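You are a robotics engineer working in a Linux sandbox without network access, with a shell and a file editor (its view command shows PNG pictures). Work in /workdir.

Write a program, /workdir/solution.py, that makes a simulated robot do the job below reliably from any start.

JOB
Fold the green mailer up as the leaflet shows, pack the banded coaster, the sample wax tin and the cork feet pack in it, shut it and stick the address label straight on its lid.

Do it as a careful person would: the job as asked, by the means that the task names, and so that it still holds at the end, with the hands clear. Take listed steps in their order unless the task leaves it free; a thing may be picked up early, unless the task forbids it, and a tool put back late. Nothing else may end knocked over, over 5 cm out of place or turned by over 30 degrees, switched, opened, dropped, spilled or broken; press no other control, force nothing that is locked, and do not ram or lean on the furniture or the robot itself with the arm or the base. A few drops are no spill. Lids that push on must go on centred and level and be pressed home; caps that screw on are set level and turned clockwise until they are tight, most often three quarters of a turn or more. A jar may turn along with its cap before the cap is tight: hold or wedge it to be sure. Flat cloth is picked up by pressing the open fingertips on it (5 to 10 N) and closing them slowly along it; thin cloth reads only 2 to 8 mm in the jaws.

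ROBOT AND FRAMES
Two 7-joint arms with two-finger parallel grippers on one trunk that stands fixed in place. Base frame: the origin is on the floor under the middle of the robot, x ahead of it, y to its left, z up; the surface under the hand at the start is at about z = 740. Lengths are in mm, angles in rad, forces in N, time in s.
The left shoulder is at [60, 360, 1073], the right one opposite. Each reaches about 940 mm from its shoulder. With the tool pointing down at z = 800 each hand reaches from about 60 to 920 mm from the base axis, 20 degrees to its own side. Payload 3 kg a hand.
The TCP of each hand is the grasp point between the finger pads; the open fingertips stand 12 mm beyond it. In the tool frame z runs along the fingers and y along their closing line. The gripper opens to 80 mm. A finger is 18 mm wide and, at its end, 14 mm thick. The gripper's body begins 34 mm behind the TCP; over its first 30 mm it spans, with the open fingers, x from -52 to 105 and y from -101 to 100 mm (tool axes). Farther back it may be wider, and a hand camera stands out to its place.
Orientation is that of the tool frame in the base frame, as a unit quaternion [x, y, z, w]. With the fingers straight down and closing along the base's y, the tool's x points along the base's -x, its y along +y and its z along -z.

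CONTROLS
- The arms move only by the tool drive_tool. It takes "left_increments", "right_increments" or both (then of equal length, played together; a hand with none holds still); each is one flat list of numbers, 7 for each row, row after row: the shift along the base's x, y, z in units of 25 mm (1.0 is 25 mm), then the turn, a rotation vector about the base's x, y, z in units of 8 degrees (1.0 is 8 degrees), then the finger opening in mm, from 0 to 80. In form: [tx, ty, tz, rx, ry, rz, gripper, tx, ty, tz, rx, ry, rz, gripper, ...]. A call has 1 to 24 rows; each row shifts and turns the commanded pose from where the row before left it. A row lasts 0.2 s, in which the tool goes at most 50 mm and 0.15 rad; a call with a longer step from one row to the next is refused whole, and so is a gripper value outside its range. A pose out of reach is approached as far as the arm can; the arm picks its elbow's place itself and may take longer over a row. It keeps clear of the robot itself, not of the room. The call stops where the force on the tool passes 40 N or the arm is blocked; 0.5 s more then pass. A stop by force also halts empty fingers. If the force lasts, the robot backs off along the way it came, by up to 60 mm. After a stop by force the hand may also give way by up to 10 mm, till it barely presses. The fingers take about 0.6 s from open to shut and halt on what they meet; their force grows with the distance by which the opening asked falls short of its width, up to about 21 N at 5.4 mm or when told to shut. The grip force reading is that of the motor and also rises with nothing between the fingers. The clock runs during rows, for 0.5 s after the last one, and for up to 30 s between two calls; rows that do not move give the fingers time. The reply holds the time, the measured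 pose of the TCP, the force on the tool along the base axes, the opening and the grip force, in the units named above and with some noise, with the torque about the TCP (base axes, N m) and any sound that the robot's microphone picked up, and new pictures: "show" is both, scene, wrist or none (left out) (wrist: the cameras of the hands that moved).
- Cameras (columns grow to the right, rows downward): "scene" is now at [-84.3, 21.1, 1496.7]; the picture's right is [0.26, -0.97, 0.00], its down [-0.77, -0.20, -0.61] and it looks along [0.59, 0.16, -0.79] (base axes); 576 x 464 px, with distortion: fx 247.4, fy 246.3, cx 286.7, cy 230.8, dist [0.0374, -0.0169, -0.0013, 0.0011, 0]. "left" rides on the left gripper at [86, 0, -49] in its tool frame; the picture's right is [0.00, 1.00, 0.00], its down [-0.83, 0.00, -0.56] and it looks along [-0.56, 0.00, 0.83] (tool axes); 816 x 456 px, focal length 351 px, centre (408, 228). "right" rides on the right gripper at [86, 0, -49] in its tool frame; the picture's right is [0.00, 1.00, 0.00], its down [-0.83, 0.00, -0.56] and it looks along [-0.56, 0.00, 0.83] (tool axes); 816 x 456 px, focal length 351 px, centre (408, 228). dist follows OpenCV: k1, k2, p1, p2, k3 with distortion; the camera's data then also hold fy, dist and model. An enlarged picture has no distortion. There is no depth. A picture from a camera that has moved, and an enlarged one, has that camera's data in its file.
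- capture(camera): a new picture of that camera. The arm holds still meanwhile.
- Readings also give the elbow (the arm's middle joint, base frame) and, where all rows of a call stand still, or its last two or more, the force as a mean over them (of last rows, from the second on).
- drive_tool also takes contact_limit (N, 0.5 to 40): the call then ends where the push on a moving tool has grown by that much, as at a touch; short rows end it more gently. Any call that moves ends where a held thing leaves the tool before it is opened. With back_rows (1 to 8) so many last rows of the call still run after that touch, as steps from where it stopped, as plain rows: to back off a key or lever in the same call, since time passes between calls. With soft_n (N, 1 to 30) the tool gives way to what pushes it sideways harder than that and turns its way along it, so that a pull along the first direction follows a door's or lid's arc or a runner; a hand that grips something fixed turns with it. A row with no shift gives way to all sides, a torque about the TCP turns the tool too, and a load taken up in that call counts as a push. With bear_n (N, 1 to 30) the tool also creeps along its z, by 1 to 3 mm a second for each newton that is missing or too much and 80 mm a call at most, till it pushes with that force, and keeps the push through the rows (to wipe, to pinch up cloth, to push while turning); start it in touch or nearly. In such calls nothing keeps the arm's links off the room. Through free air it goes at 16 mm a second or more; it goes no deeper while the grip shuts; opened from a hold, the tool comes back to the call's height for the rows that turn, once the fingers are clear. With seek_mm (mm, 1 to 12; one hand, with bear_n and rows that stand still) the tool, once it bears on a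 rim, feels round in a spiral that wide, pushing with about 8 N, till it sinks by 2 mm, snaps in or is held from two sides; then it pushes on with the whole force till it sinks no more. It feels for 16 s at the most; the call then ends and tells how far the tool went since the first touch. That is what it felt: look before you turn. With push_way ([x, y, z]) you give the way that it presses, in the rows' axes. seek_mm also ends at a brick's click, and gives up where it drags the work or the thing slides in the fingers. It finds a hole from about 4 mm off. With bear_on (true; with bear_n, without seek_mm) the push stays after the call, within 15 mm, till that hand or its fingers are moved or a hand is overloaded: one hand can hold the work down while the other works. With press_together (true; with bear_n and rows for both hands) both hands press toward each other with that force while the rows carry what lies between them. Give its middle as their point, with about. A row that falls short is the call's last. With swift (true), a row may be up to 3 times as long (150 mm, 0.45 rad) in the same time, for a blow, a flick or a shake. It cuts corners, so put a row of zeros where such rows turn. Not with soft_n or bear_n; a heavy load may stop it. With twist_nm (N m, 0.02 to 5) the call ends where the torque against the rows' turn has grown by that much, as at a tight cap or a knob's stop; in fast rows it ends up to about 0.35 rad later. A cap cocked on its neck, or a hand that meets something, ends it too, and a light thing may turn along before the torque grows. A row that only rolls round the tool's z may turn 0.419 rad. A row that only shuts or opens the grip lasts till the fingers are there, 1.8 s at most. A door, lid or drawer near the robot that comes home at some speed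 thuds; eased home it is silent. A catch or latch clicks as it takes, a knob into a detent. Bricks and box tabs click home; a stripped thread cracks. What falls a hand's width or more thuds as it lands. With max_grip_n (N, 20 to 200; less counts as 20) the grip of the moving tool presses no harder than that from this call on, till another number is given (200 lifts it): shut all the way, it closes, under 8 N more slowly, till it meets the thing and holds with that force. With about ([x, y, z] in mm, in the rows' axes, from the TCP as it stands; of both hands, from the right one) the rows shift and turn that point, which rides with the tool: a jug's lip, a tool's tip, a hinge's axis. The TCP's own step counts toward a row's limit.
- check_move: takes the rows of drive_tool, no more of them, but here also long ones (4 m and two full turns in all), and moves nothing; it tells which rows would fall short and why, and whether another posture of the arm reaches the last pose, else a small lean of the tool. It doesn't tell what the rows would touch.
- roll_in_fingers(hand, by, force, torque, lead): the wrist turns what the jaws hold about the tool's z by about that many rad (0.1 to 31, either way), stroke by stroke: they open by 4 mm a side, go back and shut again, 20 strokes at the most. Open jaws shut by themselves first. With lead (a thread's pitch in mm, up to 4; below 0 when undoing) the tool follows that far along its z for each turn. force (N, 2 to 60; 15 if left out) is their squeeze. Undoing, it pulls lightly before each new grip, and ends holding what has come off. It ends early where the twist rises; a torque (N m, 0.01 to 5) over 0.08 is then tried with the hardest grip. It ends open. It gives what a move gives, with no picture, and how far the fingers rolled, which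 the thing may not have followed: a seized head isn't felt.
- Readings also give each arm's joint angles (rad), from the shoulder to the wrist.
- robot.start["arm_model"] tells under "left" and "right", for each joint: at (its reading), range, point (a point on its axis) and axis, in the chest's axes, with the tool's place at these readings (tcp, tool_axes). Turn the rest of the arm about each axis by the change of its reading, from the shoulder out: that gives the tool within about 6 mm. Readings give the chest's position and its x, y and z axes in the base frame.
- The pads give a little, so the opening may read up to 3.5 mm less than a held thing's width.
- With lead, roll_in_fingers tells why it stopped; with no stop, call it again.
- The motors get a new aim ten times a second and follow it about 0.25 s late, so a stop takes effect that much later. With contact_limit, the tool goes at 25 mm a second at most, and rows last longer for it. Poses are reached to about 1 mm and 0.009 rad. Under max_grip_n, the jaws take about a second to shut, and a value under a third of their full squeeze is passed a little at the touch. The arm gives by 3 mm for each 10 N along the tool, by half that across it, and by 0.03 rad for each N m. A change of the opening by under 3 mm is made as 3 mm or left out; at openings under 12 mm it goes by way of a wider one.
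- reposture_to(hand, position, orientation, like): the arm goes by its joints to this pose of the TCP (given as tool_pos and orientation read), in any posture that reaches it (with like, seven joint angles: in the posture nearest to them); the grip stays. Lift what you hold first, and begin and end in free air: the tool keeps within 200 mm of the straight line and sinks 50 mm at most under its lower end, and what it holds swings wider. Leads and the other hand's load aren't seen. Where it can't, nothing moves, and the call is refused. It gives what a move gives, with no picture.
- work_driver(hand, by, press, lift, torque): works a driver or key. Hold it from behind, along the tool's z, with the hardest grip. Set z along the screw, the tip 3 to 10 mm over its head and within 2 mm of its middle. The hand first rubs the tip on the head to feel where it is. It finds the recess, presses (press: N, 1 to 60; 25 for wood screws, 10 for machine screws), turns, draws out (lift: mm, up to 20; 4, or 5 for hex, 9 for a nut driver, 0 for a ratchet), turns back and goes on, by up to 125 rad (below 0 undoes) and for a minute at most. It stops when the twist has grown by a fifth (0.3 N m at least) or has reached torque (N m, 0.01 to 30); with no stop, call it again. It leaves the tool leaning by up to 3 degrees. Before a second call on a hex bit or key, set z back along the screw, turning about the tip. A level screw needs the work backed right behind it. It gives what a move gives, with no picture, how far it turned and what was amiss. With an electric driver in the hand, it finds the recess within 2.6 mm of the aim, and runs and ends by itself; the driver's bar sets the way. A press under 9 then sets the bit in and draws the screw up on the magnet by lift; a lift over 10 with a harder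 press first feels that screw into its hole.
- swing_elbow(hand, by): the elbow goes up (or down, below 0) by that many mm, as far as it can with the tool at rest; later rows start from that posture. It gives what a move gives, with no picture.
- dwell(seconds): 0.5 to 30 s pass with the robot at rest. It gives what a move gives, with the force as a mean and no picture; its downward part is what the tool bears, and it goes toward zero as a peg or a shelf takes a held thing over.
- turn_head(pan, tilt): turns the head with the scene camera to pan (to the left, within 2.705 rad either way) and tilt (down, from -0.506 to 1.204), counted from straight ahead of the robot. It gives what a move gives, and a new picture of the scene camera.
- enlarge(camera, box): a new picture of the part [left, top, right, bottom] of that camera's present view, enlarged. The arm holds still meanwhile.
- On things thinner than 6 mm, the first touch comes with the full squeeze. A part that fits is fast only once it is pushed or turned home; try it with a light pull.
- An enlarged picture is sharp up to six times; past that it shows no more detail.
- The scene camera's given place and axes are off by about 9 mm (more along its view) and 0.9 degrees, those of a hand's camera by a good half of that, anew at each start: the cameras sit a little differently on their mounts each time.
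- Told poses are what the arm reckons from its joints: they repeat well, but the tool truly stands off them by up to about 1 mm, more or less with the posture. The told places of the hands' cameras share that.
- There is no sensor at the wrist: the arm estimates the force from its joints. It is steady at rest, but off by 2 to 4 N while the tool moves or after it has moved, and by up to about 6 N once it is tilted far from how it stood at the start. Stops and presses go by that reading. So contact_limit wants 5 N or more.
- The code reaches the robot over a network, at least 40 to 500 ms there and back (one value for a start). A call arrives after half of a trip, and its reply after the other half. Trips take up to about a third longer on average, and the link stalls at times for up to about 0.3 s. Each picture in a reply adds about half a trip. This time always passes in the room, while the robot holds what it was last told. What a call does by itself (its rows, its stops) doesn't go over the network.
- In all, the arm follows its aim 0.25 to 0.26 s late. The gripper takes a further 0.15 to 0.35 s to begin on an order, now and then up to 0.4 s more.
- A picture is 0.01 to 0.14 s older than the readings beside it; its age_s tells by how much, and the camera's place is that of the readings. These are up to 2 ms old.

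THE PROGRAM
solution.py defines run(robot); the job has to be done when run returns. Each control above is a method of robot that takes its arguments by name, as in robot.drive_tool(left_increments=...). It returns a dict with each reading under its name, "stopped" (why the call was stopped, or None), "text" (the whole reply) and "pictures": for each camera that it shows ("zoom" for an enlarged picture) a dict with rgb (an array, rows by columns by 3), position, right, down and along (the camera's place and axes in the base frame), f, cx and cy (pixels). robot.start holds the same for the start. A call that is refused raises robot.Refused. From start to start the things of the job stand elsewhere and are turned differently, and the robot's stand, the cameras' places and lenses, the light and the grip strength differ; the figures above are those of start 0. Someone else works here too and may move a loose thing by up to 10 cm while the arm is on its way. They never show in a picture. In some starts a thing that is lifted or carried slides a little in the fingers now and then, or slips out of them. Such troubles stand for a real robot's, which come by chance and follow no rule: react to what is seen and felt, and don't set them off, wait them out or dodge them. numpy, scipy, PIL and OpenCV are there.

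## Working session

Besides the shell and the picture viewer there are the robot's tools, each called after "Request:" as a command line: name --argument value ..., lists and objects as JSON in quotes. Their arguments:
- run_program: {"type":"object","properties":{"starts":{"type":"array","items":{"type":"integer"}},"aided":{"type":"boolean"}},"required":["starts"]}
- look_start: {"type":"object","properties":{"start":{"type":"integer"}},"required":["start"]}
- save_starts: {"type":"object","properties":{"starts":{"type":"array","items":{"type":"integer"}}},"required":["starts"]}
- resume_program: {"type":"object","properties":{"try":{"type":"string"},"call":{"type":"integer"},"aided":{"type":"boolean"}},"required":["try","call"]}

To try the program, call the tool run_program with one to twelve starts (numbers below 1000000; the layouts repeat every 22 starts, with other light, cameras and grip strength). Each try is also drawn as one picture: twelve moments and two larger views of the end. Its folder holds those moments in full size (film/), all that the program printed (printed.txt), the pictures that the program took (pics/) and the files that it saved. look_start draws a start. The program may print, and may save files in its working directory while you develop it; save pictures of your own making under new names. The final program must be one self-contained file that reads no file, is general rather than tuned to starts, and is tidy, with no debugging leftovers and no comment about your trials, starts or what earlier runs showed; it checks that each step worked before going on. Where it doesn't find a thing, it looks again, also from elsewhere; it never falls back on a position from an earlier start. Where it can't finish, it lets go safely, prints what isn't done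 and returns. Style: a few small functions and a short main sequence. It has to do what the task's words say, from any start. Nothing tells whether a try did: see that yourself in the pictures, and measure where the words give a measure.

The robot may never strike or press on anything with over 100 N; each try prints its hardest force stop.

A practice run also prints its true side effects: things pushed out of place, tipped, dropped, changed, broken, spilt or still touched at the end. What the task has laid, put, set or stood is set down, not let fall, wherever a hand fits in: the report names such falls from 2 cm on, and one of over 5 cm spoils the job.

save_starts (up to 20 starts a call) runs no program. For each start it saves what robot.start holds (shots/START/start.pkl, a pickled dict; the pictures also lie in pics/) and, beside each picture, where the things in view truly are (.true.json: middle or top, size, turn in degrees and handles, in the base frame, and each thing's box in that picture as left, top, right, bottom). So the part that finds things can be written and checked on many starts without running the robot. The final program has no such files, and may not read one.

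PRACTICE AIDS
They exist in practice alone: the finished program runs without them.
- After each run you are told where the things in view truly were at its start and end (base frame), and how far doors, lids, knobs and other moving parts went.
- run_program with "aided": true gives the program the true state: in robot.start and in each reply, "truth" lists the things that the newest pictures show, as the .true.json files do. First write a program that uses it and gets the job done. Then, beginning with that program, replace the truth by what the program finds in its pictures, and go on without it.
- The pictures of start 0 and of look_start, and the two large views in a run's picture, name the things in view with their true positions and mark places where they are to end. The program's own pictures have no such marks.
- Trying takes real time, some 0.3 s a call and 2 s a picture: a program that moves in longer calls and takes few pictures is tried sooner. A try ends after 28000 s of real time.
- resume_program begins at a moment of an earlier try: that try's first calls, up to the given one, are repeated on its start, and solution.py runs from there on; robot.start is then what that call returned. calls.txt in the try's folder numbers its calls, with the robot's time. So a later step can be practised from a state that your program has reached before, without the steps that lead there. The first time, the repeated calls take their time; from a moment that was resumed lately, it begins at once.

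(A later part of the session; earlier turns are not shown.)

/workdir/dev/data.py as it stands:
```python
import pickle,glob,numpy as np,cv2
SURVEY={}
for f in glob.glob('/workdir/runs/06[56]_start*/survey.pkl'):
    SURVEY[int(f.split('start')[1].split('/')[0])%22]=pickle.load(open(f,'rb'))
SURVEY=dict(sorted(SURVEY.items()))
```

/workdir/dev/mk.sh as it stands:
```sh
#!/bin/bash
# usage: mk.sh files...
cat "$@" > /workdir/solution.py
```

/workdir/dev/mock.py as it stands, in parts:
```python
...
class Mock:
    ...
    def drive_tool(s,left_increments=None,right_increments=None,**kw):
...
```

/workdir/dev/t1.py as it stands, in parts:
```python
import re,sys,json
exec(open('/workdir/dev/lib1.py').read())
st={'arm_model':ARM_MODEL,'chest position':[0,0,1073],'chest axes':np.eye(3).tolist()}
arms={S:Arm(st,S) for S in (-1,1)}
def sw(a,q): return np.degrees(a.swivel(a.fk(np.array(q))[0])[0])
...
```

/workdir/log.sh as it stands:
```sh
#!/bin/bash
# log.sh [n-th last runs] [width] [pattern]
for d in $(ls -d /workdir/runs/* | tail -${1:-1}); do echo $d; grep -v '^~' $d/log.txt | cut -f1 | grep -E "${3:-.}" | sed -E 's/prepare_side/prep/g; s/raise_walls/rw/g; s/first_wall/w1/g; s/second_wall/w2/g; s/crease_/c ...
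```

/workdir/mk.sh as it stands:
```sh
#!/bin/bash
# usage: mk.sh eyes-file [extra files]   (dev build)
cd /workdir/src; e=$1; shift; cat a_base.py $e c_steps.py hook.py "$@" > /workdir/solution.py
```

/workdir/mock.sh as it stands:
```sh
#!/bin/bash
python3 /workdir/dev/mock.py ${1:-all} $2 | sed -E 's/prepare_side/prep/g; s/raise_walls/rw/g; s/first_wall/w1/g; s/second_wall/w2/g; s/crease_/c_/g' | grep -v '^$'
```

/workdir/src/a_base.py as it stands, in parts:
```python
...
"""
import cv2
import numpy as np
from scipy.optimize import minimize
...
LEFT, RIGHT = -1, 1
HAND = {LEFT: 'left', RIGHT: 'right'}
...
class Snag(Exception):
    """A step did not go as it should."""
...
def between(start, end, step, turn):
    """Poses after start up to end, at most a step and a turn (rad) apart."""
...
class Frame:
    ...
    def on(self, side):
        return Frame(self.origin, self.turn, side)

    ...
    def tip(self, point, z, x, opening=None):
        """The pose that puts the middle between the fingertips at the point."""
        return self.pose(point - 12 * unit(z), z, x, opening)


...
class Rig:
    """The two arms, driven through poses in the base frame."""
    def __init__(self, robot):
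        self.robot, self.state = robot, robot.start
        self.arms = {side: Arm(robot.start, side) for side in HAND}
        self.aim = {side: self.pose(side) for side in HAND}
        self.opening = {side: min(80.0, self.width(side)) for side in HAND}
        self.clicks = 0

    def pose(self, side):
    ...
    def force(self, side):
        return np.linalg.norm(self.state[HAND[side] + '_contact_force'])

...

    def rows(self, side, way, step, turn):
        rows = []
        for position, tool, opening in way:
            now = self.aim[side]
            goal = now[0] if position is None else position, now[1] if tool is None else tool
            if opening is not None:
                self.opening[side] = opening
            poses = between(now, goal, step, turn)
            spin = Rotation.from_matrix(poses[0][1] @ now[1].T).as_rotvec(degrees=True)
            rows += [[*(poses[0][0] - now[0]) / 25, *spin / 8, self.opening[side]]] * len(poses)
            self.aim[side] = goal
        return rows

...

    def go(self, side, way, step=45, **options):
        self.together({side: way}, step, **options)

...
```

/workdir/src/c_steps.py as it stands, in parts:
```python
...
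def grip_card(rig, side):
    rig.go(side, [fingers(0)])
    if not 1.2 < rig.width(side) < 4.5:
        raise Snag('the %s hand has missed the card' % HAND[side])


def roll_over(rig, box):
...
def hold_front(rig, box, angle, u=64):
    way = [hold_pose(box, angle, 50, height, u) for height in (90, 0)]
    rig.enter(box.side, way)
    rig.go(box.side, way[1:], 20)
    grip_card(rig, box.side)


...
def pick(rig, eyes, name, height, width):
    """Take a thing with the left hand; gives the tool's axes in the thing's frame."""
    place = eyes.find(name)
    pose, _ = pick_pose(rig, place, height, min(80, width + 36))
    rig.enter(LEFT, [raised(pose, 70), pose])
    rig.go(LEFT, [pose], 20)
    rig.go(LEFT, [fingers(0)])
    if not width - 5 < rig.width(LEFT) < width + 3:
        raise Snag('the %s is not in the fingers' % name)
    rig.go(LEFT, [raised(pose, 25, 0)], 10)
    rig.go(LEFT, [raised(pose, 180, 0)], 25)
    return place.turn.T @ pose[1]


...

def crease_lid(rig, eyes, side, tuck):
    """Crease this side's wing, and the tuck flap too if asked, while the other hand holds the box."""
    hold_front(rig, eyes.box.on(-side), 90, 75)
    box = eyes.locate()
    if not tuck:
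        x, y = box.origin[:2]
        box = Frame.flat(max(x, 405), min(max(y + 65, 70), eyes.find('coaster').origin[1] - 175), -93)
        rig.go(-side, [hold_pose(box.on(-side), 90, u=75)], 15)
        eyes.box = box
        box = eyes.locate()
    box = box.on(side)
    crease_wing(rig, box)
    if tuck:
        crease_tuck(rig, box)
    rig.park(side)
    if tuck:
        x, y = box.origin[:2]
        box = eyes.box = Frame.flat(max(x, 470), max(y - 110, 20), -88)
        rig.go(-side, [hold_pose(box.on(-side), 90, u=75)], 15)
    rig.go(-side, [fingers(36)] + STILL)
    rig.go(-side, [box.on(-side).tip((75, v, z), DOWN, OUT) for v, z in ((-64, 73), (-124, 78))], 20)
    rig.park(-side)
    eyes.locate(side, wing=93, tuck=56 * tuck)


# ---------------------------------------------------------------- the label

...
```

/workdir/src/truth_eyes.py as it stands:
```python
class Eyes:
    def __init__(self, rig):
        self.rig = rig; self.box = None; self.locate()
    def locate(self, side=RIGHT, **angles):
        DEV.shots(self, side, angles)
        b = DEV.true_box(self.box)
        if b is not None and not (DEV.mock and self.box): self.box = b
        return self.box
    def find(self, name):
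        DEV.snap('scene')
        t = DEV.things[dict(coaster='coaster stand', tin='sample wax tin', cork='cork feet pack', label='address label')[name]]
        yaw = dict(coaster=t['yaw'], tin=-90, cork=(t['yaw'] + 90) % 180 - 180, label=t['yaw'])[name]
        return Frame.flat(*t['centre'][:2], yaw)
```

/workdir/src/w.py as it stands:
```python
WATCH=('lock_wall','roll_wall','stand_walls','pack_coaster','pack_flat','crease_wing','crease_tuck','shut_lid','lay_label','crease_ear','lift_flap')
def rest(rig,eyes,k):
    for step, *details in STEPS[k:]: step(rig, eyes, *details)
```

```bash
cd /workdir; ./log.sh 1 220 | tail -12; tail -8 runs/107_start1/calls.txt | cut -c1-300; cat dev/mock.py | head -80
```

```text
#70 rest/pack:3 | BW=89 FW=89 LBE=90 LFE=90 LIW=88 LOW=90 LWT=91 RIW=90 | [456, 78, 741] -101.0 0 L [1 0 0] 34.2 R [0 0 1] 44.0 
#72 rest/pack:3 | BW=89 FW=89 LBE=90 LFE=90 LIW=88 LOW=90 LWT=91 RIW=90 | [456, 78, 741] -101.0 0 L [0 0 0] 34.2 R [-2  0  2] 44.0 
#74 rest/pack:3 | BW=89 FW=89 LBE=90 LFE=90 LIW=88 LOW=90 LWT=91 | [456, 79, 741] -101.0 0 L [0 0 0] 46.2 R [-1  1  0] 44.0 
@77 rest/pack |  | [456, 79, 741] -101.0 0 L [-1  0  1] 46.2 R [-1  1  0] 44.0
@83 rest/c_lid | BW=89 FW=90 LFE=90 LIW=88 LWT=91 RFE=90 ROW=90 RWT=89 | [456, 79, 742] -101.0 0 L [-1  0  0] 46.2 R [-1  1  3] 2.6
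@88 rest/c_lid | BW=89 FW=90 LBE=90 LFE=90 LIW=88 LOW=90 LWT=91 RFE=90 ROW=90 RWT=89 | [456, 144, 742] -93.0 0 L [ 0 -2 -1] 46.2 R [0 1 2] 2.6
#93 rest/c_lid:11 | BW=89 FW=90 LBE=90 LIW=88 LOW=90 LWT=91 RFE=90 ROW=90 RWT=89 | [457, 144, 742] -93.0 0 L [-1 -1  1] 20.2 R [1 0 2] 2.6 
#95 rest/c_lid:11 | BW=90 FW=90 LBE=90 LIW=89 LLW=112 LOW=90 LWT=91 RFE=90 ROW=90 RWT=89 | [458, 142, 742] -94.0 0 L [-3 -1  0] 69.8 R [3 1 4] 2.6 
#97 NOTE rest/c_lid:11 ['stopped in row 7 (left hand): the held thing left the tool; the commanded pose is now the measured one']
#97 rest/c_lid:11 | BW=91 FW=90 LBE=90 LIW=89 LLW=160 LOW=90 LWT=91 RFE=90 ROW=90 RWT=89 | [456, 142, 742] -94.0 0 L [-2  0  0] 9.3 R [1 0 3] 2.6 
SNAG a move was stopped: stopped in row 7 (left hand): the held thing left the tool; the commanded pose is now the measured one
| BW=91 FW=90 LBE=90 LIW=89 LLW=160 LOW=90 LWT=91 RFE=90 ROW=90 RWT=89 | [456, 142, 742] -94.0 0 L [-2  0  0] 9.3 R [1 0 3] 2.6
356 493.3 s capture
357 496.5 s drive_tool
358 496.6 s capture
359 498.9 s drive_tool
360 499.0 s capture
361 499.2 s enlarge
362 499.5 s capture
363 499.6 s enlarge
"""dry run: python3 dev/mock.py layouts [file]; reports reach, arm gaps and clutter"""
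import sys,io,os,numpy as np,contextlib,traceback
sys.path.insert(0,'/workdir/dev')
from arm import *
from data import SURVEY
def rz(d): return Rot.from_euler('z',d,degrees=True).as_matrix()
def solid(t,tent=False):
    a,b,c=t['size']; z0,z1=t['foot_top_z']
    g=np.array([(x,y,z) for x in np.linspace(-a/2,a/2,int(a/12)+2) for y in np.linspace(-b/2,b/2,int(b/12)+2) for z in np.linspace(0,z1-z0,int((z1-z0)/12)+2)])
    if tent: g=g[abs(abs(g[:,1])-(b/2)*(1-g[:,2]/c))<7]
    else: g=g[(abs(g[:,0])>a/2-1)|(abs(g[:,1])>b/2-1)|(g[:,2]>z1-z0-1)]
    return g@rz(t['yaw']).T+np.array([*t['centre'][:2],z0])
def parts(w):
    return {'f+':(-9,9,w/2,w/2+14,-10,12),'f-':(-9,9,-w/2-14,-w/2,-10,12),'F+':(-10,10,w/2,w/2+24,-36,-10),'F-':(-10,10,-w/2-24,-w/2,-36,-10),
       'body':(-23,23,-101,101,-60,-35),'Body':(-31,31,-101,101,-103,-60),'block':(-53,-30,-17,17,-86,-47),'cam':(30,110,-15,15,-88,-49)}
for _m in MOD.values(): _m['rng']=_m['rng']+[0.08,-0.08]
def mn(h,p,R,q,n=12):
    q=np.array(q,float); m=MOD[h]
    for it in range(n):
        P,A,t,T=fk(h,q); e=np.r_[(p-t)/300,Rot.from_matrix(R@T.T).as_rotvec()]
        if np.linalg.norm(e)<1e-4: break
        J=np.vstack([np.cross(A,t-P).T/300,A.T]); d=J.T@np.linalg.solve(J@J.T+1e-4*np.eye(6),e)
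        out=(q+d<m['rng'][:,0])|(q+d>m['rng'][:,1])
        if out.any(): J[:,out]=0; d=J.T@np.linalg.solve(J@J.T+1e-3*np.eye(6),e)
        q=np.clip(q+d*min(1,0.3/max(1e-9,abs(d).max())),*m['rng'].T)
    return q,np.linalg.norm(e)*300
class Refused(Exception): pass
class Mock:
    Refused=Refused; mock=True
    def __init__(s,k):
        S=SURVEY[k]; s.k=k; s.T={n:dict(t,name=n) for n,t in S['things'].items()}; s.st=S['start']; s.tag='start'; s.bad={}; s.t=0; s.n=0
        s.q={h:np.array(s.st[h+'_joint angles']) for h in MOD}; s.cmd={h:fk(h,s.q[h])[2:] for h in MOD}; s.w={h:80. for h in MOD}
        T=s.T; s.C={'leaf':solid(T['mailer leaflet'],True),'feed':solid(T['label feeder']),'stand':solid(T['coaster stand']),'coas':solid(dict(T['coaster stand'],size=[14,96,99],foot_top_z=[740,839])),
          'tin':solid(T['sample wax tin']),'cork':solid(T['cork feet pack']),'label':solid(T['address label'])}
        s.start=dict(s.reply(),arm_model=AM)
    def reply(s,**kw):
        r={'stopped':None,'text':'','time':s.t,'chest position':[0,0,1073],'chest axes':np.eye(3).tolist(),'truth':list(s.T.values()),'head pan, tilt':[0,0.9],'pictures':{},**kw}; s.n+=1
        for h,q in s.q.items():
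            P,A,t,T=fk(h,q); r.update({h+'_tool_pos':t.tolist(),h+'_orientation':Rot.from_matrix(T).as_quat().tolist(),h+'_contact_force':[0,0,0],h+'_moment':[0,0,0],h+'_grip_width':s.width(h),h+'_grasp_force':0,h+'_joint angles':q.round(3).tolist()})
        return r
    def width(s,h):
        f=sys._getframe()
        while f:
            L=f.f_locals
            if h=='left' and s.w[h]==0 and f.f_code.co_filename=='solution.py' and 'name' in L and 'width' in L:
                s.C.pop(L['name'][:4],None); return L['width']-1
            f=f.f_back
        return 71.1 if s.w[h]==70 else max(s.w[h],2.5)
    def flag(s,kind,v):
        k=(s.tag,kind); s.bad[k]=min(s.bad.get(k,1e9),v)
    def check(s,hands):
        g=gap(s.q['left'],s.q['right'])[0]
        if g[0]<5: s.flag('gap:'+g[1]+'/'+g[2],g[0])
        for h in hands:
            q=s.q[h]; P,A,t,T=fk(h,q); K=caps(h,q); m=np.minimum(q-MOD[h]['rng'][:,0],MOD[h]['rng'][:,1]-q)
            if m.min()<0.03 and s.driving: s.flag(h[0]+':j%d'%(m.argmin()+1),m.min())
            sv=np.linalg.svd(np.vstack([np.cross(A,t-P).T/300,A.T]))[1][-1]
            if sv<0.13 and s.driving: s.flag(h[0]+':sing',sv)
            B=np.array(list(parts(s.w[h]).values()),float); names=list(parts(0))
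            low=min(min(a[2],b[2])-r for n,(a,b,r) in K.items() if n not in('body','cam','fing','base'))
            low=min(low,min((t+T@[x,y,z])[2] for b in B[4:] for x in b[:2] for y in b[2:4] for z in b[4:]))
            own=min((segd(*K[a][:2],*K[b][:2])-K[a][2]-K[b][2],a+'/'+b) for a in ('base','sh','upper') for b in ('wrist','l6','l7','body','cam'))
            if own[0]<5: s.flag(h[0]+':own '+own[1],own[0])
            if low<745: s.flag(h[0]+':table',low-740)
            for n,X in s.C.items():
                if np.linalg.norm(X.mean(0)-t)>650: continue
                L=(X-t)@T; d=np.maximum(B[:,None,::2]-L,L-B[:,None,1::2]); d=(np.linalg.norm(np.maximum(d,0),axis=2)+np.minimum(d.max(2),0)).min(1); best=(d.min(),names[d.argmin()])
                for c in ('elbow','fore','bulge','wrist','l6','l7'):
                    a,b,r=K[c]; u=np.clip((X-a)@(b-a)/((b-a)@(b-a)),0,1)[:,None]; best=min(best,(np.linalg.norm(X-a-u*(b-a),axis=1).min()-r,c))
                if best[0]<10 and not (best[1][0] in 'fF' and best[1]!='fore' and ('pick' in s.tag or 'take_label' in s.tag)): s.flag(h[0]+':'+n+'/'+best[1],best[0])
    def drive_tool(s,left_increments=None,right_increments=None,**kw):
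        s.driving=True; R={h:np.reshape(x,(-1,7)) for h,x in (('left',left_increments),('right',right_increments)) if x}; n=max(map(len,R.values())); assert n<=24
        for i in range(n):
            for h,rows in R.items():
                r=rows[i]; p,Q=s.cmd[h]; assert np.linalg.norm(r[:3])<=2.001 and np.linalg.norm(r[3:6])*np.radians(8)<=0.1501 and 0<=r[6]<=80
                s.cmd[h]=p+25*r[:3],Rot.from_rotvec(np.radians(8*r[3:6])).as_matrix()@Q; s.w[h]=r[6]
                s.q[h],e=mn(h,*s.cmd[h],s.q[h])
                if e>2: s.flag(h[0]+':MISS',-e)
            if any(abs(rows[i][:6]).max()>0 for rows in R.values()) and (i%2 or i==n-1): s.check(R)
        s.t+=0.2*n+0.5
```

```bash
cd /workdir; python3 - <<'E'
s=open('src/a_base.py').read()
a=s.index("    def rows(self, side, way, step, turn):"); b=s.index("    def go(self, side, way, step=45, **options):")
s=s[:a]+'''    def plan(self, side, way, step, turn):
        """The way cut into poses that are one row apart."""
        poses = [(*self.aim[side], self.opening[side])]
        for pose in way:
            goal = [old if new is None else new for old, new in zip(poses[-1], pose)]
            poses += [(*part, goal[2]) for part in between(poses[-1], goal, step, turn)]
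        return poses[1:]

    def rows(self, side, poses):
        rows = []
        for position, tool, opening in poses:
            spin = Rotation.from_matrix(tool @ self.aim[side][1].T).as_rotvec(degrees=True)
            rows += [*(position - self.aim[side][0]) / 25, *spin / 8, opening]
            self.aim[side], self.opening[side] = (position, tool), opening
            self.holding[side] &= opening == 0
        return [float(number) for number in rows]

    def together(self, ways, step=45, turn=0.14, **options):
        """Drive each hand through its poses; None in a pose leaves that part as it is."""
        plans = {side: self.plan(side, way, step, turn) for side, way in ways.items()}
        count = max(map(len, plans.values()))
        plans = {side: poses + poses[-1:] * (count - len(poses)) for side, poses in plans.items()}
        for first in range(0, count, 24):
            rows = {HAND[side] + '_increments': self.rows(side, plans[side][first:first + 24]) for side in plans}
            self.state = self.robot.drive_tool(**rows, **options)
            self.clicks += str(self.state.get('heard')).count('click')
            if self.state['stopped']:
                self.aim.update({side: self.pose(side) for side in plans})
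                freed = re.search(r'row (\\d+) \\((\\w+) hand\\): the held thing left', self.state['stopped'])
                if not freed or self.holding[LEFT if freed[2] == 'left' else RIGHT]:
                    raise Snag('a move was stopped: %s' % self.state['stopped'])
                rest = {side: poses[first + int(freed[1]) - 1:] for side, poses in plans.items()}
                return self.together(rest, step, turn, **options)
        for side in plans:
            miss = np.linalg.norm(self.pose(side)[0] - self.aim[side][0])
            if miss > 16 or (miss > 3 and self.force(side) < 6):
                self.aim[side] = self.pose(side)

'''+s[b:]
s=s.replace("import cv2\n","import re\n\nimport cv2\n")
s=s.replace("        self.clicks = 0\n","        self.holding = {side: False for side in HAND}\n        self.clicks = 0\n")
open('src/a_base.py','w').write(s)
s=open('src/c_steps.py').read()
s=s.replace("""        raise Snag('the %s hand has missed the card' % HAND[side])
""","""        raise Snag('the %s hand has missed the card' % HAND[side])
    rig.holding[side] = True
""")
s=s.replace("""        raise Snag('the %s is not in the fingers' % name)
""","""        raise Snag('the %s is not in the fingers' % name)
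    rig.holding[LEFT] = True
""")
open('src/c_steps.py','w').write(s)
E
cat > src/t.py <<'E'
def main(robot):
    rig=Rig(robot)
    rest(rig,Eyes(rig),6)
E
./mk.sh truth_eyes.py w.py; ./mock.sh 1; ./mk.sh truth_eyes.py w.py t.py
```

```text
L1 [label/smooth_label:9 t=585 n=291] prep/tip_up:1> l:coas/cam 3; prep/lift_flap:10> l:coas/cam 3; w1/stand_walls:7> r:j7 0.02
```

Request:
resume_program --try "107_start1" --call 339 --aided true

```text
start 1: the program ran to its end; ended at 594 s after 85 calls; force stops 1, the hardest at 50 N; side effects: pk box lid is still touched; pk box flap is still touched; picture: runs/108_start1/film.png
truly, at the start (base frame, mm): green mailer middle [410.0, 85.0, 741.0], turned -99.0 degrees; banded coaster middle [322.0, 318.0, 791.0], turned -90.0 degrees; green mailer inside top [414.0, 84.0, 743.0], turned -99.0 degrees; sample wax tin middle [341.0, 425.0, 748.0], turned -175.0 degrees; cork feet pack middle [503.0, 432.0, 748.0], turned 126.0 degrees; address label middle [426.0, -325.0, 815.0], turned -77.0 degrees; green mailer left inner wall middle [443.0, 292.0, 741.0], turned to 0.0 degrees (shut 90.0, open 0.0); green mailer left wall top middle [437.0, 257.0, 741.0], turned to 0.0 degrees (shut 90.0, open 0.0); coaster stand middle [322.0, 318.0, 748.0], turned -80.0 degrees; green mailer tuck flap middle [693.0, 40.0, 741.0], turned to -0.0 degrees (shut 90.0, open 0.0); green mailer right lid wing middle [584.0, -61.0, 741.0], turned to 0.0 degrees (shut 90.0, open 0.0); green mailer left outer wall middle [432.0, 220.0, 741.0], turned to 0.0 degrees (shut 90.0, open 0.0); green mailer lid middle [601.0, 55.0, 741.0], turned to -0.0 degrees (shut 90.0, open 0.0); green mailer left front ear middle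 [335.0, 227.0, 741.0], turned to -0.0 degrees (shut 90.0, open 0.0); green mailer left back ear middle [525.0, 197.0, 741.0], turned to 0.0 degrees (shut 90.0, open 0.0); mailer leaflet middle [650.0, -335.0, 873.0], turned -94.0 degrees
truly, at the end (base frame, mm): green mailer middle [428.0, 35.0, 742.0], turned -87.0 degrees; banded coaster middle [434.0, -3.0, 749.0], turned -87.0 degrees; green mailer inside top [432.0, 35.0, 743.0], turned -87.0 degrees; sample wax tin middle [436.0, 6.0, 763.0], turned 8.0 degrees; cork feet pack middle [428.0, 92.0, 751.0], turned -178.0 degrees; address label middle [426.0, -325.0, 815.0], turned -77.0 degrees; green mailer tuck flap middle [443.0, 36.0, 897.0], turned to 148.4 degrees (shut 90.0, open 0.0); green mailer lid middle [470.0, 37.0, 867.0], turned to 18.1 degrees (shut 90.0, open 0.0); green mailer right lid wing middle [451.0, -54.0, 860.0], turned to 93.2 degrees (shut 90.0, open 0.0); green mailer left lid wing middle [441.0, 134.0, 860.0], turned to 75.0 degrees (shut 90.0, open 0.0); green mailer back wall middle [491.0, 39.0, 775.0], turned to 91.1 degrees (shut 90.0, open 0.0); green mailer left wall top middle [422.0, 135.0, 808.0], turned to 94.9 degrees (shut 90.0, open 0.0); green mailer right wall top middle [433.0, -65.0, 809.0], turned to 88.2 degrees (shut 90.0, open 0.0); green mailer front wall middle [364.0, 31.0, 775.0], turned to 90.0 degrees (shut 90.0, open 0.0); green mailer left inner wall middle [422.0, 131.0, 775.0], turned to 84.5 degrees (shut 90.0, open 0.0); green mailer right inner wall middle [433.0, -61.0, 776.0], turned to 91.2 degrees (shut 90.0, open 0.0)
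truly, parts that move: green mailer left inner wall turns from 90 (shut) to 0 (open) degrees: 0 at the start, 0 to 89.2 on the way, 84.5 at the end; green mailer left wall top turns from 90 (shut) to 0 (open) degrees: 0 at the start, 0 to 94.9 on the way, 94.9 at the end; green mailer tuck flap turns from 90 (shut) to 0 (open) degrees: -0 at the start, -0.4 to 148.4 on the way, 148.4 at the end; green mailer right lid wing turns from 90 (shut) to 0 (open) degrees: 0 at the start, -1.3 to 157.9 on the way, 93.2 at the end; green mailer left outer wall turns from 90 (shut) to 0 (open) degrees: 0 at the start, 0 to 89.6 on the way, 89.6 at the end; green mailer lid turns from 90 (shut) to 0 (open) degrees: -0 at the start, -7.7 to 18.3 on the way, 18.1 at the end; green mailer left front ear turns from 90 (shut) to 0 (open) degrees: -0 at the start, -0 to 89.6 on the way, 89.6 at the end; green mailer left back ear turns from 90 (shut) to 0 (open) degrees: 0 at the start, 0 to 0 on the way, 0 at the end
```

```bash
cd /workdir; ./log.sh 1 220; ls runs/108_start1
```

```text
/workdir/runs/108_start1
@0  |  | [456, 79, 741] -101.0 0 L [0 1 1] 46.2 R [1 1 0] 44.0
@6 rest/c_lid | BW=89 FW=90 LIW=88 LWT=91 RFE=90 RIW=90 ROW=90 RWT=89 | [456, 79, 742] -101.0 0 L [-1 -1  0] 46.2 R [-1  1  1] 2.6
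@11 rest/c_lid | BW=89 FW=90 LIW=88 LWT=91 RFE=90 RIW=90 ROW=90 RWT=89 | [457, 142, 742] -93.0 0 L [-1 -1  0] 46.2 R [ 3 -1  4] 2.6
#16 rest/c_lid:11 | BW=89 FW=90 LIW=88 LOW=90 LWT=91 RFE=90 RIW=90 ROW=90 RWT=89 | [457, 142, 742] -93.0 0 L [-1 -1 -1] 20.2 R [ 0 -1  0] 2.6 
#18 rest/c_lid:11 | FW=90 LIW=89 LLW=112 LOW=90 LWT=91 RFE=90 RIW=90 ROW=90 RWT=89 | [458, 141, 742] -94.0 0 L [-3 -2  1] 69.8 R [2 3 2] 2.6 
#20 rest/c_lid:11 | FW=90 LIW=89 LLW=159 LOW=90 LWT=91 RFE=90 RIW=90 ROW=90 RWT=89 | [457, 142, 742] -94.0 0 L [-4  0  1] 9.8 R [2 0 2] 2.6 
#23 rest/c_lid:11 | BW=90 FW=90 LIW=89 LLW=93 LOW=90 LWT=91 RFE=90 RIW=90 ROW=90 RWT=89 | [456, 143, 742] -93.0 0 L [-1 -1  0] 69.5 R [ 0 -1  2] 2.6 
@30 rest/c_lid | LLW=93 | [457, 143, 741] -93.0 0 L [0 1 0] 69.5 R [-1  1  4] 35.6
@36 rest/c_lid | BW=90 FW=90 LIW=89 LLW=72 LOW=90 LWT=90 RFE=90 RWT=89 | [457, 143, 742] -93.0 0 L [ 0 -2  0] 2.6 R [ 1 -2  3] 35.6
#41 rest/c_lid:11 | BW=90 FW=90 LOW=90 LWT=90 RFE=90 ROW=90 RWT=89 | [457, 144, 742] -93.0 0 L [-1 -2  0] 2.6 R [0 1 2] 19.6 
#43 rest/c_lid:11 | BW=90 FW=90 LOW=90 LWT=90 RLW=111 ROW=90 RWT=89 | [459, 145, 742] -92.0 0 L [-3  0  0] 2.6 R [ 3 -1 -2] 70.0 
#45 NOTE rest/c_lid:11 ['stopped in row 8 (right hand): the held thing left the tool; the commanded pose is now the measured one']
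#45 rest/c_lid:11 | BW=91 FW=90 LOW=90 LWT=90 RLW=158 ROW=90 RWT=88 | [458, 145, 742] -92.0 0 L [-1 -1  0] 2.6 R [ 1  1 -2] 9.5 
#48 rest/c_lid:11 | BW=91 FW=90 LOW=90 LWT=90 RLW=158 ROW=90 RWT=88 | [458, 146, 742] -92.0 0 L [-2 -2  0] 2.6 R [4 2 0] 9.6 
#51 rest/c_lid:11 | BW=91 FW=90 LOW=90 LWT=90 RFE=90 RLW=93 ROW=90 RWT=88 | [458, 145, 742] -92.0 0 L [0 0 0] 2.6 R [-1  0 -1] 70.2 
#53 rest/c_lid:13 | BW=91 FW=90 LOW=90 LWT=90 RFE=90 ROW=90 RWT=88 | [457, 145, 742] -92.0 0 L [0 0 0] 2.6 R [-2 -1 -1] 70.2 
#56 rest/c_lid:13 | BW=91 FW=90 LOW=90 LWT=90 RFE=90 ROW=90 RWT=88 | [457, 145, 742] -92.0 0 L [-1  0  0] 2.6 R [0 0 2] 40.2 
#58 rest/c_lid:13 | BW=91 FW=90 LOW=90 LWT=90 RFE=90 RLW=93 RWT=88 | [457, 145, 742] -92.0 0 L [-1  0  0] 2.6 R [ 2 -1  2] 40.2 
#60 rest/c_lid:13 | BW=91 FW=90 LOW=90 LWT=90 RFE=90 RLW=93 RWT=88 | [457, 145, 742] -93.0 0 L [-1  0  0] 2.6 R [ 2 -1  2] 2.6 
#62 rest/c_lid:13 | BW=86 FW=90 LOW=90 LWT=90 L=-8 RLW=93 ROW=90 RWT=88 TF=102 | [458, 145, 742] -92.0 0 L [-1  2  2] 2.6 R [ 3 -4  6] 2.6 
#65 rest/c_lid:13 | BW=89 FW=90 LOW=90 LWT=90 RFE=90 RLW=93 RWT=88 TF=54 | [457, 145, 742] -93.0 0 L [-1  0  0] 2.6 R [1 0 3] 49.8 
@73 rest/c_lid |  | [470, 36, 741] -87.0 0 L [0 1 0] 35.6 R [0 0 2] 49.8
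#77 rest/shut:1 | BW=89 LIW=89 LLW=75 LOW=90 LWT=90 RIW=91 RLW=93 RWT=88 TF=54 | [470, 36, 741] -87.0 0 L [-1 -1  0] 35.6 R [ 1 -1  2] 59.8 
#79 rest/shut:1 | BW=89 LIW=89 LLW=75 LOW=90 LWT=90 RIW=91 RLW=93 RWT=88 TF=94 | [472, 36, 743] -88.0 1 L [-1  0 -1] 35.6 R [-1  0  6] 60.0 
#81 NOTE rest/shut:1 ['stopped in row 22 (right hand): the force on the tool passed its limit at 50 N (the readings are from after the stop); the commanded pose is now the measured one']
#81 rest/shut:1 | BW=91 FW=90 LIW=84 LLW=75 LWT=95 L=18 RIW=91 RLW=93 RWT=88 TF=148 | [428, 35, 742] -87.0 0 L [-1 -2  0] 35.6 R [1 0 6] 37.5 
SNAG a move was stopped: stopped in row 22 (right hand): the force on the tool passed its limit at 50 N (the readings are from after the stop); the commanded pose is now the measured one
| BW=91 FW=90 LIW=84 LLW=75 LWT=95 L=18 RIW=91 RLW=93 RWT=88 TF=148 | [428, 35, 742] -87.0 0 L [-1 -2  0] 35.6 R [1 0 6] 37.5
calls.txt
film
film.png
log.txt
pics
printed.txt
solution.py
views.pkl
z01.png
z02.png
z03.png
```

View /workdir/runs/108_start1/film.png

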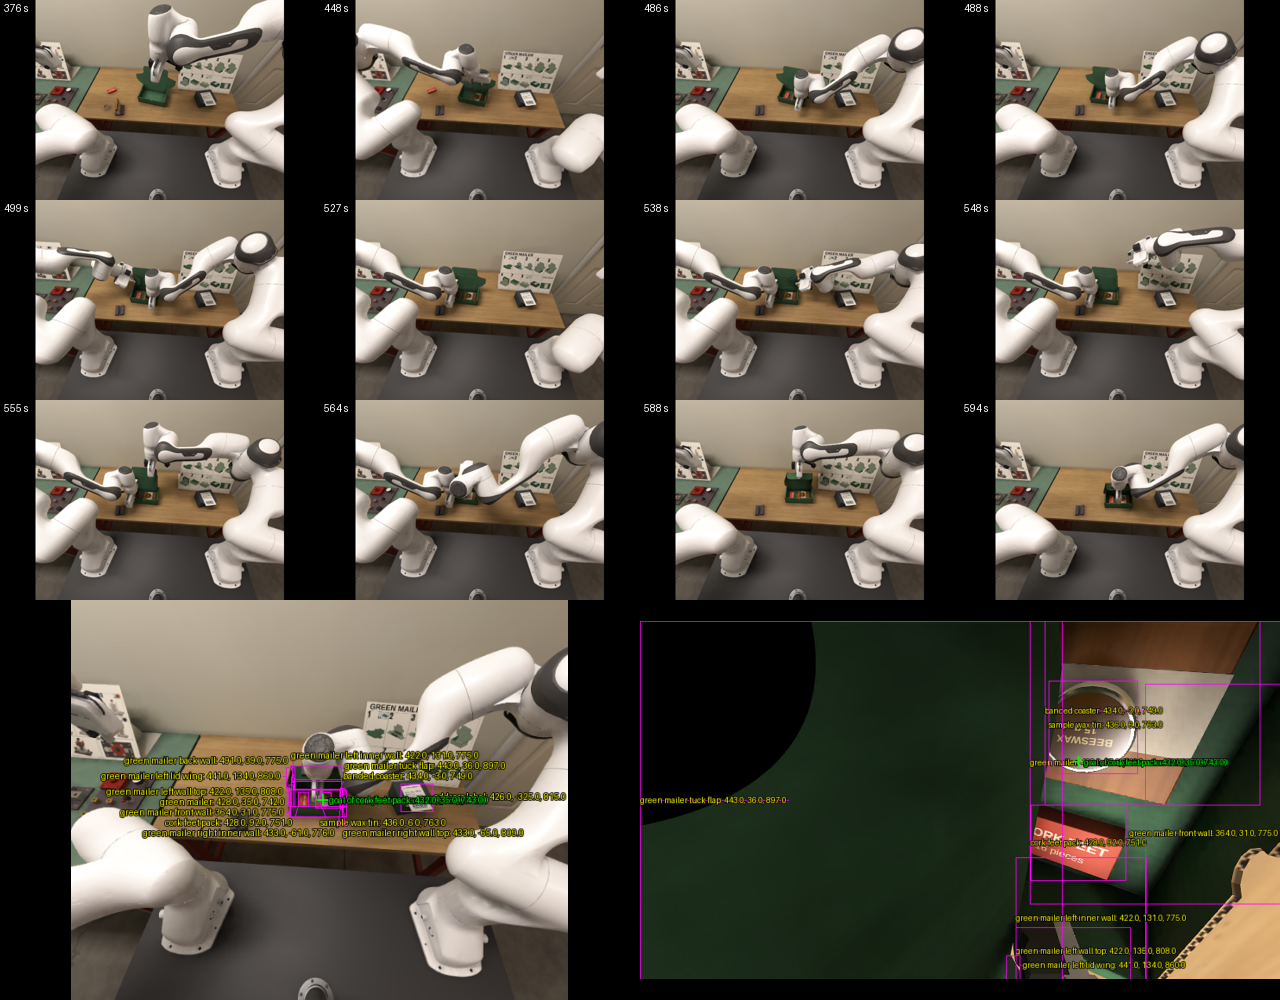

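```bash
cd /workdir; python3 - <<'E'
s=open('src/c_steps.py').read()
a=s.index("def crease_lid("); b=s.index("# ---------------------------------------------------------------- the label")
t=s[a:b].replace("hold_front(rig, eyes.box.on(-side), 90, 75)","u = 52 if tuck else 75\n    hold_front(rig, eyes.box.on(-side), 90, u)").replace("u=75","u=u").replace("tip((75, v, z)","tip((u, v, z)")
open('src/c_steps.py','w').write(s[:a]+t+s[b:])
E
./mk.sh truth_eyes.py w.py; ./mock.sh all
```

```text
L0 [label/smooth_label:9 t=585 n=291] rw/seize_front:3> r:sing 0.08; rw/seize_front:5> r:sing 0.05; prep/lift_flap:8> r:leaf/body 6; w1/stand_walls:11> l:j4 0.03; w1:6> r:leaf/Body -2; w1:7> r:leaf/body 2, r:leaf/Body 7; w2/lift_flap:8> l:j4 0.02; w2/lift_flap:10> l:j4 0.03; pack/pack_coaster:18> l:j7 0.00, l:MISS -9, l:j2 0.00; pack/pack_coaster:19> l:MISS -19, l:j2 0.00; pack/pack_coaster:20> l:MISS -19; pack/pack_coaster:21> l:MISS -5, l:j2 0.00
L1 [label/smooth_label:9 t=585 n=291] prep/tip_up:1> l:coas/cam 3; prep/lift_flap:10> l:coas/cam 3; w1/stand_walls:7> r:j7 0.02
L2 [label/smooth_label:9 t=584 n=291] c_lid/c_wing:5> r:leaf/Body 6
L3 [label/smooth_label:9 t=584 n=291] w2/lift_flap:10> l:sing 0.11; w2:9> l:sink -169; label/take_label:6> l:swing -307; label/take_label:7> l:sing 0.12; label/take_label:9> l:sing 0.13; label/lay_label:9> l:j7 0.03
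L4 [label/smooth_label:9 t=585 n=291] w2/lift_flap:8> l:j4 0.00; w2/lift_flap:10> l:j4 0.01
L5 [label/smooth_label:9 t=585 n=291] prep/c_ears:16> r:leaf/cam 9; label/take_label:6> l:swing -351, l:sink -166; label/take_label:7> l:sing 0.10; label/take_label:9> l:sing 0.11
L6 [label/smooth_label:9 t=584 n=291] prep/lift_flap:8> r:j4 0.03; prep:8> r:j4 0.02; w1/stand_walls:4> r:sing 0.12; w1/stand_walls:7> r:j7 0.03; w1:5> r:j4 0.01; w1:6> r:j4 0.02, r:sing 0.07; w1:7> r:sing 0.07; w1/roll_wall:2> r:sing 0.09; w2/hold_front:2> r:sink -163
L7 [label/smooth_label:9 t=585 n=291] prep/c_ears:16> r:leaf/cam 8; prep/c_ears:17> r:leaf/cam 9
L8 [label/smooth_label:9 t=583 n=291] 
L9 [label/smooth_label:9 t=585 n=291] 
L10 [label/smooth_label:9 t=584 n=291] pack/pack_flat:1> l:cork/f- -0; label/take_label:6> l:swing -301
L11 [label/smooth_label:9 t=585 n=291] 
```

```bash
cd /workdir; ./mk.sh truth_eyes.py w.py t.py
```

```text
(no output)
```

Request:
resume_program --try "107_start1" --call 339 --aided true

```text
start 1: the program ran to its end; ended at 696 s after 149 calls; force stops 0; side effects: none; picture: runs/109_start1/film.png
truly, at the start (base frame, mm): green mailer middle [410.0, 85.0, 741.0], turned -99.0 degrees; banded coaster middle [322.0, 318.0, 791.0], turned -90.0 degrees; green mailer inside top [414.0, 84.0, 743.0], turned -99.0 degrees; sample wax tin middle [341.0, 425.0, 748.0], turned -175.0 degrees; cork feet pack middle [503.0, 432.0, 748.0], turned 126.0 degrees; address label middle [426.0, -325.0, 815.0], turned -77.0 degrees; green mailer left inner wall middle [443.0, 292.0, 741.0], turned to 0.0 degrees (shut 90.0, open 0.0); green mailer left wall top middle [437.0, 257.0, 741.0], turned to 0.0 degrees (shut 90.0, open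 0.0); coaster stand middle [322.0, 318.0, 748.0], turned -80.0 degrees; green mailer tuck flap middle [693.0, 40.0, 741.0], turned to -0.0 degrees (shut 90.0, open 0.0); green mailer right lid wing middle [584.0, -61.0, 741.0], turned to 0.0 degrees (shut 90.0, open 0.0); green mailer left outer wall middle [432.0, 220.0, 741.0], turned to 0.0 degrees (shut 90.0, open 0.0); green mailer lid middle [601.0, 55.0, 741.0], turned to -0.0 degrees (shut 90.0, open 0.0); green mailer left front ear middle [335.0, 227.0, 741.0], turned to -0.0 degrees (shut 90.0, open 0.0); green mailer left back ear middle [525.0, 197.0, 741.0], turned to 0.0 degrees (shut 90.0, open 0.0); mailer leaflet middle [650.0, -335.0, 873.0], turned -94.0 degrees
truly, at the end (base frame, mm): green mailer middle [471.0, 34.0, 741.0], turned -87.0 degrees; banded coaster middle [472.0, -4.0, 749.0], turned -88.0 degrees; sample wax tin middle [474.0, 5.0, 763.0], turned 7.0 degrees; address label middle [474.0, 14.0, 808.0], turned -88.0 degrees; small gauge middle [457.0, 748.0, 768.0], turned -90.0 degrees; label feeder middle [451.0, -319.0, 777.0], turned -77.0 degrees; coaster stand middle [322.0, 318.0, 748.0], turned -80.0 degrees
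truly, parts that move: green mailer left inner wall turns from 90 (shut) to 0 (open) degrees: 0 at the start, 0 to 89.3 on the way, 89.3 at the end; green mailer left wall top turns from 90 (shut) to 0 (open) degrees: 0 at the start, 0 to 91 on the way, 90.1 at the end; green mailer tuck flap turns from 90 (shut) to 0 (open) degrees: -0 at the start, -0.5 to 112.6 on the way, 88.1 at the end; green mailer right lid wing turns from 90 (shut) to 0 (open) degrees: 0 at the start, -1.3 to 159.5 on the way, 90.5 at the end; green mailer left outer wall turns from 90 (shut) to 0 (open) degrees: 0 at the start, 0 to 89.6 on the way, 89.6 at the end; green mailer lid turns from 90 (shut) to 0 (open) degrees: -0 at the start, -8.1 to 91.5 on the way, 91.5 at the end; green mailer left front ear turns from 90 (shut) to 0 (open) degrees: -0 at the start, -0 to 89.6 on the way, 89.6 at the end; green mailer left back ear turns from 90 (shut) to 0 (open) degrees: 0 at the start, 0 to 0 on the way, 0 at the end
```

```bash
cd /workdir; ./log.sh 1 220 | tail -n +9
```

```text
#23 rest/c_lid:12 | FW=90 LIW=89 LLW=160 LOW=90 LWT=91 RFE=90 RIW=90 ROW=90 RWT=89 | [457, 142, 742] -94.0 0 L [-4  0 -1] 9.3 R [ 3 -1  2] 2.6 
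#26 rest/c_lid:12 | BW=90 FW=90 LIW=89 LLW=94 LOW=90 LWT=91 RFE=90 RIW=90 ROW=90 RWT=89 | [456, 142, 742] -93.0 0 L [-1 -1 -1] 70.1 R [3 2 3] 2.6 
@33 rest/c_lid | LLW=94 | [456, 142, 741] -93.0 0 L [-1  0  0] 70.1 R [0 0 3] 35.6
@39 rest/c_lid | BW=90 FW=90 LFE=90 LIW=89 LLW=94 LOW=90 LWT=90 RFE=90 | [456, 143, 742] -93.0 0 L [-1 -2  2] 2.4 R [-2  0  1] 35.6
#44 rest/c_lid:12 | BW=90 FW=90 LFE=90 LIW=89 LOW=90 LWT=90 ROW=90 RWT=89 | [456, 143, 742] -93.0 0 L [ 0 -1  0] 2.3 R [0 0 1] 19.6 
#46 rest/c_lid:12 | FW=90 LFE=90 LIW=89 LOW=90 LWT=90 L=-2 RIW=91 RLW=114 ROW=90 RWT=89 | [457, 144, 742] -93.0 0 L [-3  0  0] 2.3 R [ 3 -2  1] 70.0 
#48 NOTE rest/c_lid:12 ['stopped in row 7 (right hand): the held thing left the tool; the commanded pose is now the measured one']
#48 rest/c_lid:12 | FW=90 LFE=90 LIW=89 LOW=90 LWT=90 RIW=91 RLW=160 ROW=90 RWT=88 | [456, 144, 742] -93.0 0 L [-1 -1 -1] 2.3 R [ 0 -1 -1] 9.7 
#51 rest/c_lid:12 | FW=90 LFE=90 LIW=89 LOW=90 LWT=90 RIW=91 RLW=159 ROW=90 RWT=88 | [456, 144, 741] -93.0 0 L [-2 -2 -1] 2.3 R [3 0 1] 9.7 
#54 rest/c_lid:12 | BW=90 FW=90 LFE=90 LIW=89 LOW=90 LWT=90 RFE=90 RLW=91 RWT=88 | [456, 144, 742] -93.0 0 L [-2  0  0] 2.3 R [-1  1 -1] 69.6 
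#56 rest/c_lid:14 | BW=90 FW=90 LFE=90 LIW=89 LOW=90 LWT=90 RFE=90 RIW=91 | [456, 144, 742] -93.0 0 L [-1 -1  0] 2.3 R [-1 -1 -2] 69.6 
#59 rest/c_lid:14 | BW=90 FW=90 LFE=90 LIW=89 LOW=90 LWT=90 RFE=90 | [456, 144, 742] -93.0 0 L [0 0 1] 2.3 R [-1  0  3] 39.6 
#61 rest/c_lid:14 | BW=90 FW=90 LFE=90 LIW=89 LOW=90 LWT=90 RLW=91 | [456, 144, 742] -93.0 0 L [-1  0  1] 2.3 R [ 1 -1  4] 39.6 
#63 rest/c_lid:14 | BW=90 FW=90 LFE=90 LIW=89 LOW=90 LWT=90 RLW=91 | [456, 144, 741] -93.0 0 L [-1  0  0] 2.3 R [ 1 -1  4] 2.6 
#65 rest/c_lid:14 | BW=86 FW=90 LFE=90 LIW=89 LOW=90 LWT=90 L=-8 RLW=91 RWT=88 TF=102 | [457, 144, 742] -93.0 0 L [-1  2  0] 2.3 R [ 5 -3  5] 2.6 
#68 rest/c_lid:14 | BW=89 FW=90 LFE=90 LIW=89 LOW=90 LWT=90 RFE=90 RLW=91 TF=55 | [456, 144, 741] -93.0 0 L [ 0 -2  0] 2.3 R [0 0 2] 49.8 
@76 rest/c_lid |  | [470, 34, 741] -88.0 0 L [-1  0  1] 36.3 R [-1  0  2] 49.8
#80 rest/shut:1 | BW=90 LIW=89 LLW=94 LOW=90 LWT=90 RIW=91 RLW=91 RWT=88 TF=55 | [470, 34, 741] -88.0 0 L [0 0 0] 36.3 R [ 1 -2  3] 59.8 
#82 rest/shut:1 | BW=90 LIW=89 LLW=94 LOW=90 LWT=90 RIW=91 RLW=91 RWT=88 TF=92 | [476, 35, 741] -89.0 0 L [-1  0  0] 36.3 R [ 1 -1  5] 60.0 
#84 rest/shut:1 | FW=90 LFE=90 LIW=89 LLW=94 LWT=90 L=63 RIW=91 RLW=91 RWT=88 TF=113 | [478, 33, 741] -88.0 0 L [-1  0  1] 36.3 R [1 1 4] 37.4 
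#86 rest/shut:1 | FW=90 LFE=90 LIW=89 LLW=94 LWT=90 L=69 RIW=91 RLW=91 RWT=88 TF=109 | [480, 34, 741] -88.0 0 L [-1  0  0] 36.3 R [ 1 -1  4] 37.3 
#88 NOTE rest/shut:1 ['stopped in row 1 (right hand): the held thing left the tool; the commanded pose is now the measured one']
#88 rest/shut:1 | FW=90 LFE=90 LIW=89 LLW=94 LWT=90 L=69 RIW=91 RLW=91 RWT=88 TF=104 | [481, 34, 741] -88.0 0 L [-1 -1  0] 36.3 R [ 2 -1  3] 36.8 
#91 rest/shut:1 | FW=89 LFE=90 LIW=89 LLW=94 LOW=90 LWT=90 L=72 RIW=91 ROW=90 RWT=88 TF=102 | [474, 35, 741] -88.0 0 L [-2  0  0] 36.3 R [1 1 0] 59.9 
#93 rest/shut:1 | BW=91 FW=89 LFE=90 LIW=89 LLW=94 LOW=90 LWT=90 L=87 RIW=91 ROW=90 TF=92 | [474, 35, 741] -88.0 0 L [-1  0  0] 36.3 R [-1  0  5] 59.9 
#95 rest/shut:1 | BW=91 FW=89 LFE=90 LIW=89 LLW=94 LOW=90 LWT=90 L=91 RIW=91 ROW=90 TF=89 | [474, 35, 741] -88.0 0 L [-1 -1  0] 36.3 R [ 3 -2 12] 59.7 
#97 rest/shut:1 | BW=91 FW=89 LFE=90 LIW=89 LLW=94 LOW=90 LWT=90 L=91 RIW=91 RWT=88 TF=89 | [474, 35, 741] -88.0 0 L [-1  0  0] 36.3 R [-1  0  1] 59.9 
@100 rest/shut |  | [474, 35, 741] -88.0 0 L [ 1 -1 -1] 36.3 R [1 1 2] 59.9
#110 rest/label:2 | RIW=91 RLW=91 ROW=90 RWT=88 | [474, 35, 741] -88.0 0 L [-1 -1 -3] 0.3 R [-1  1  1] 59.9 
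#113 rest/label:2 | BW=91 FW=89 LIW=89 LLW=94 LWT=90 L=91 RIW=91 RLW=91 ROW=90 RWT=88 TF=89 | [474, 35, 741] -88.0 0 L [-1 -1 -2] 0.3 R [1 0 2] 59.9 
#115 rest/label:2 | BW=91 FW=89 LFE=90 LLW=94 LWT=90 L=91 RIW=91 RLW=91 ROW=90 RWT=88 TF=89 | [471, 34, 741] -87.0 0 L [-2 -1  0] 0.4 R [ 0 -2  2] 59.9 
#118 rest/label:2 | BW=91 FW=89 LFE=90 LLW=94 LWT=90 L=91 RIW=91 RLW=90 ROW=90 RWT=88 TF=88 | [471, 34, 741] -87.0 0 L [-2 -1 -1] 0.3 R [0 0 3] 0.0 
#120 rest/label:2 | BW=91 FW=89 LFE=90 LLW=94 LWT=90 L=91 RIW=91 RLW=90 ROW=90 RWT=88 TF=89 | [471, 34, 741] -87.0 0 L [-2  0 -2] 0.3 R [ 0 -1  6] 0.0 
#122 rest/label:2 | BW=91 FW=89 LFE=90 LLW=94 LWT=90 L=91 RIW=91 RLW=90 ROW=90 RWT=88 TF=89 | [471, 34, 741] -87.0 0 L [ 0  0 -1] 15.7 R [ 0 -1  6] 0.0 
#124 rest/label:2 | BW=91 FW=89 LIW=89 LLW=94 LWT=90 L=91 RIW=91 RLW=90 ROW=90 RWT=88 TF=89 | [471, 34, 741] -87.0 0 L [ 0 -1 -2] 15.7 R [0 0 5] 0.0 
#127 rest/label:2 | BW=91 FW=89 LIW=89 LLW=94 LWT=90 L=91 RIW=91 RLW=90 ROW=90 RWT=88 TF=89 | [471, 34, 741] -87.0 0 L [ 0 -2 -1] 15.7 R [1 1 0] 0.0 
@129 rest/label |  | [471, 34, 741] -87.0 0 L [-1  0  0] 15.7 R [0 1 2] 0.0
```

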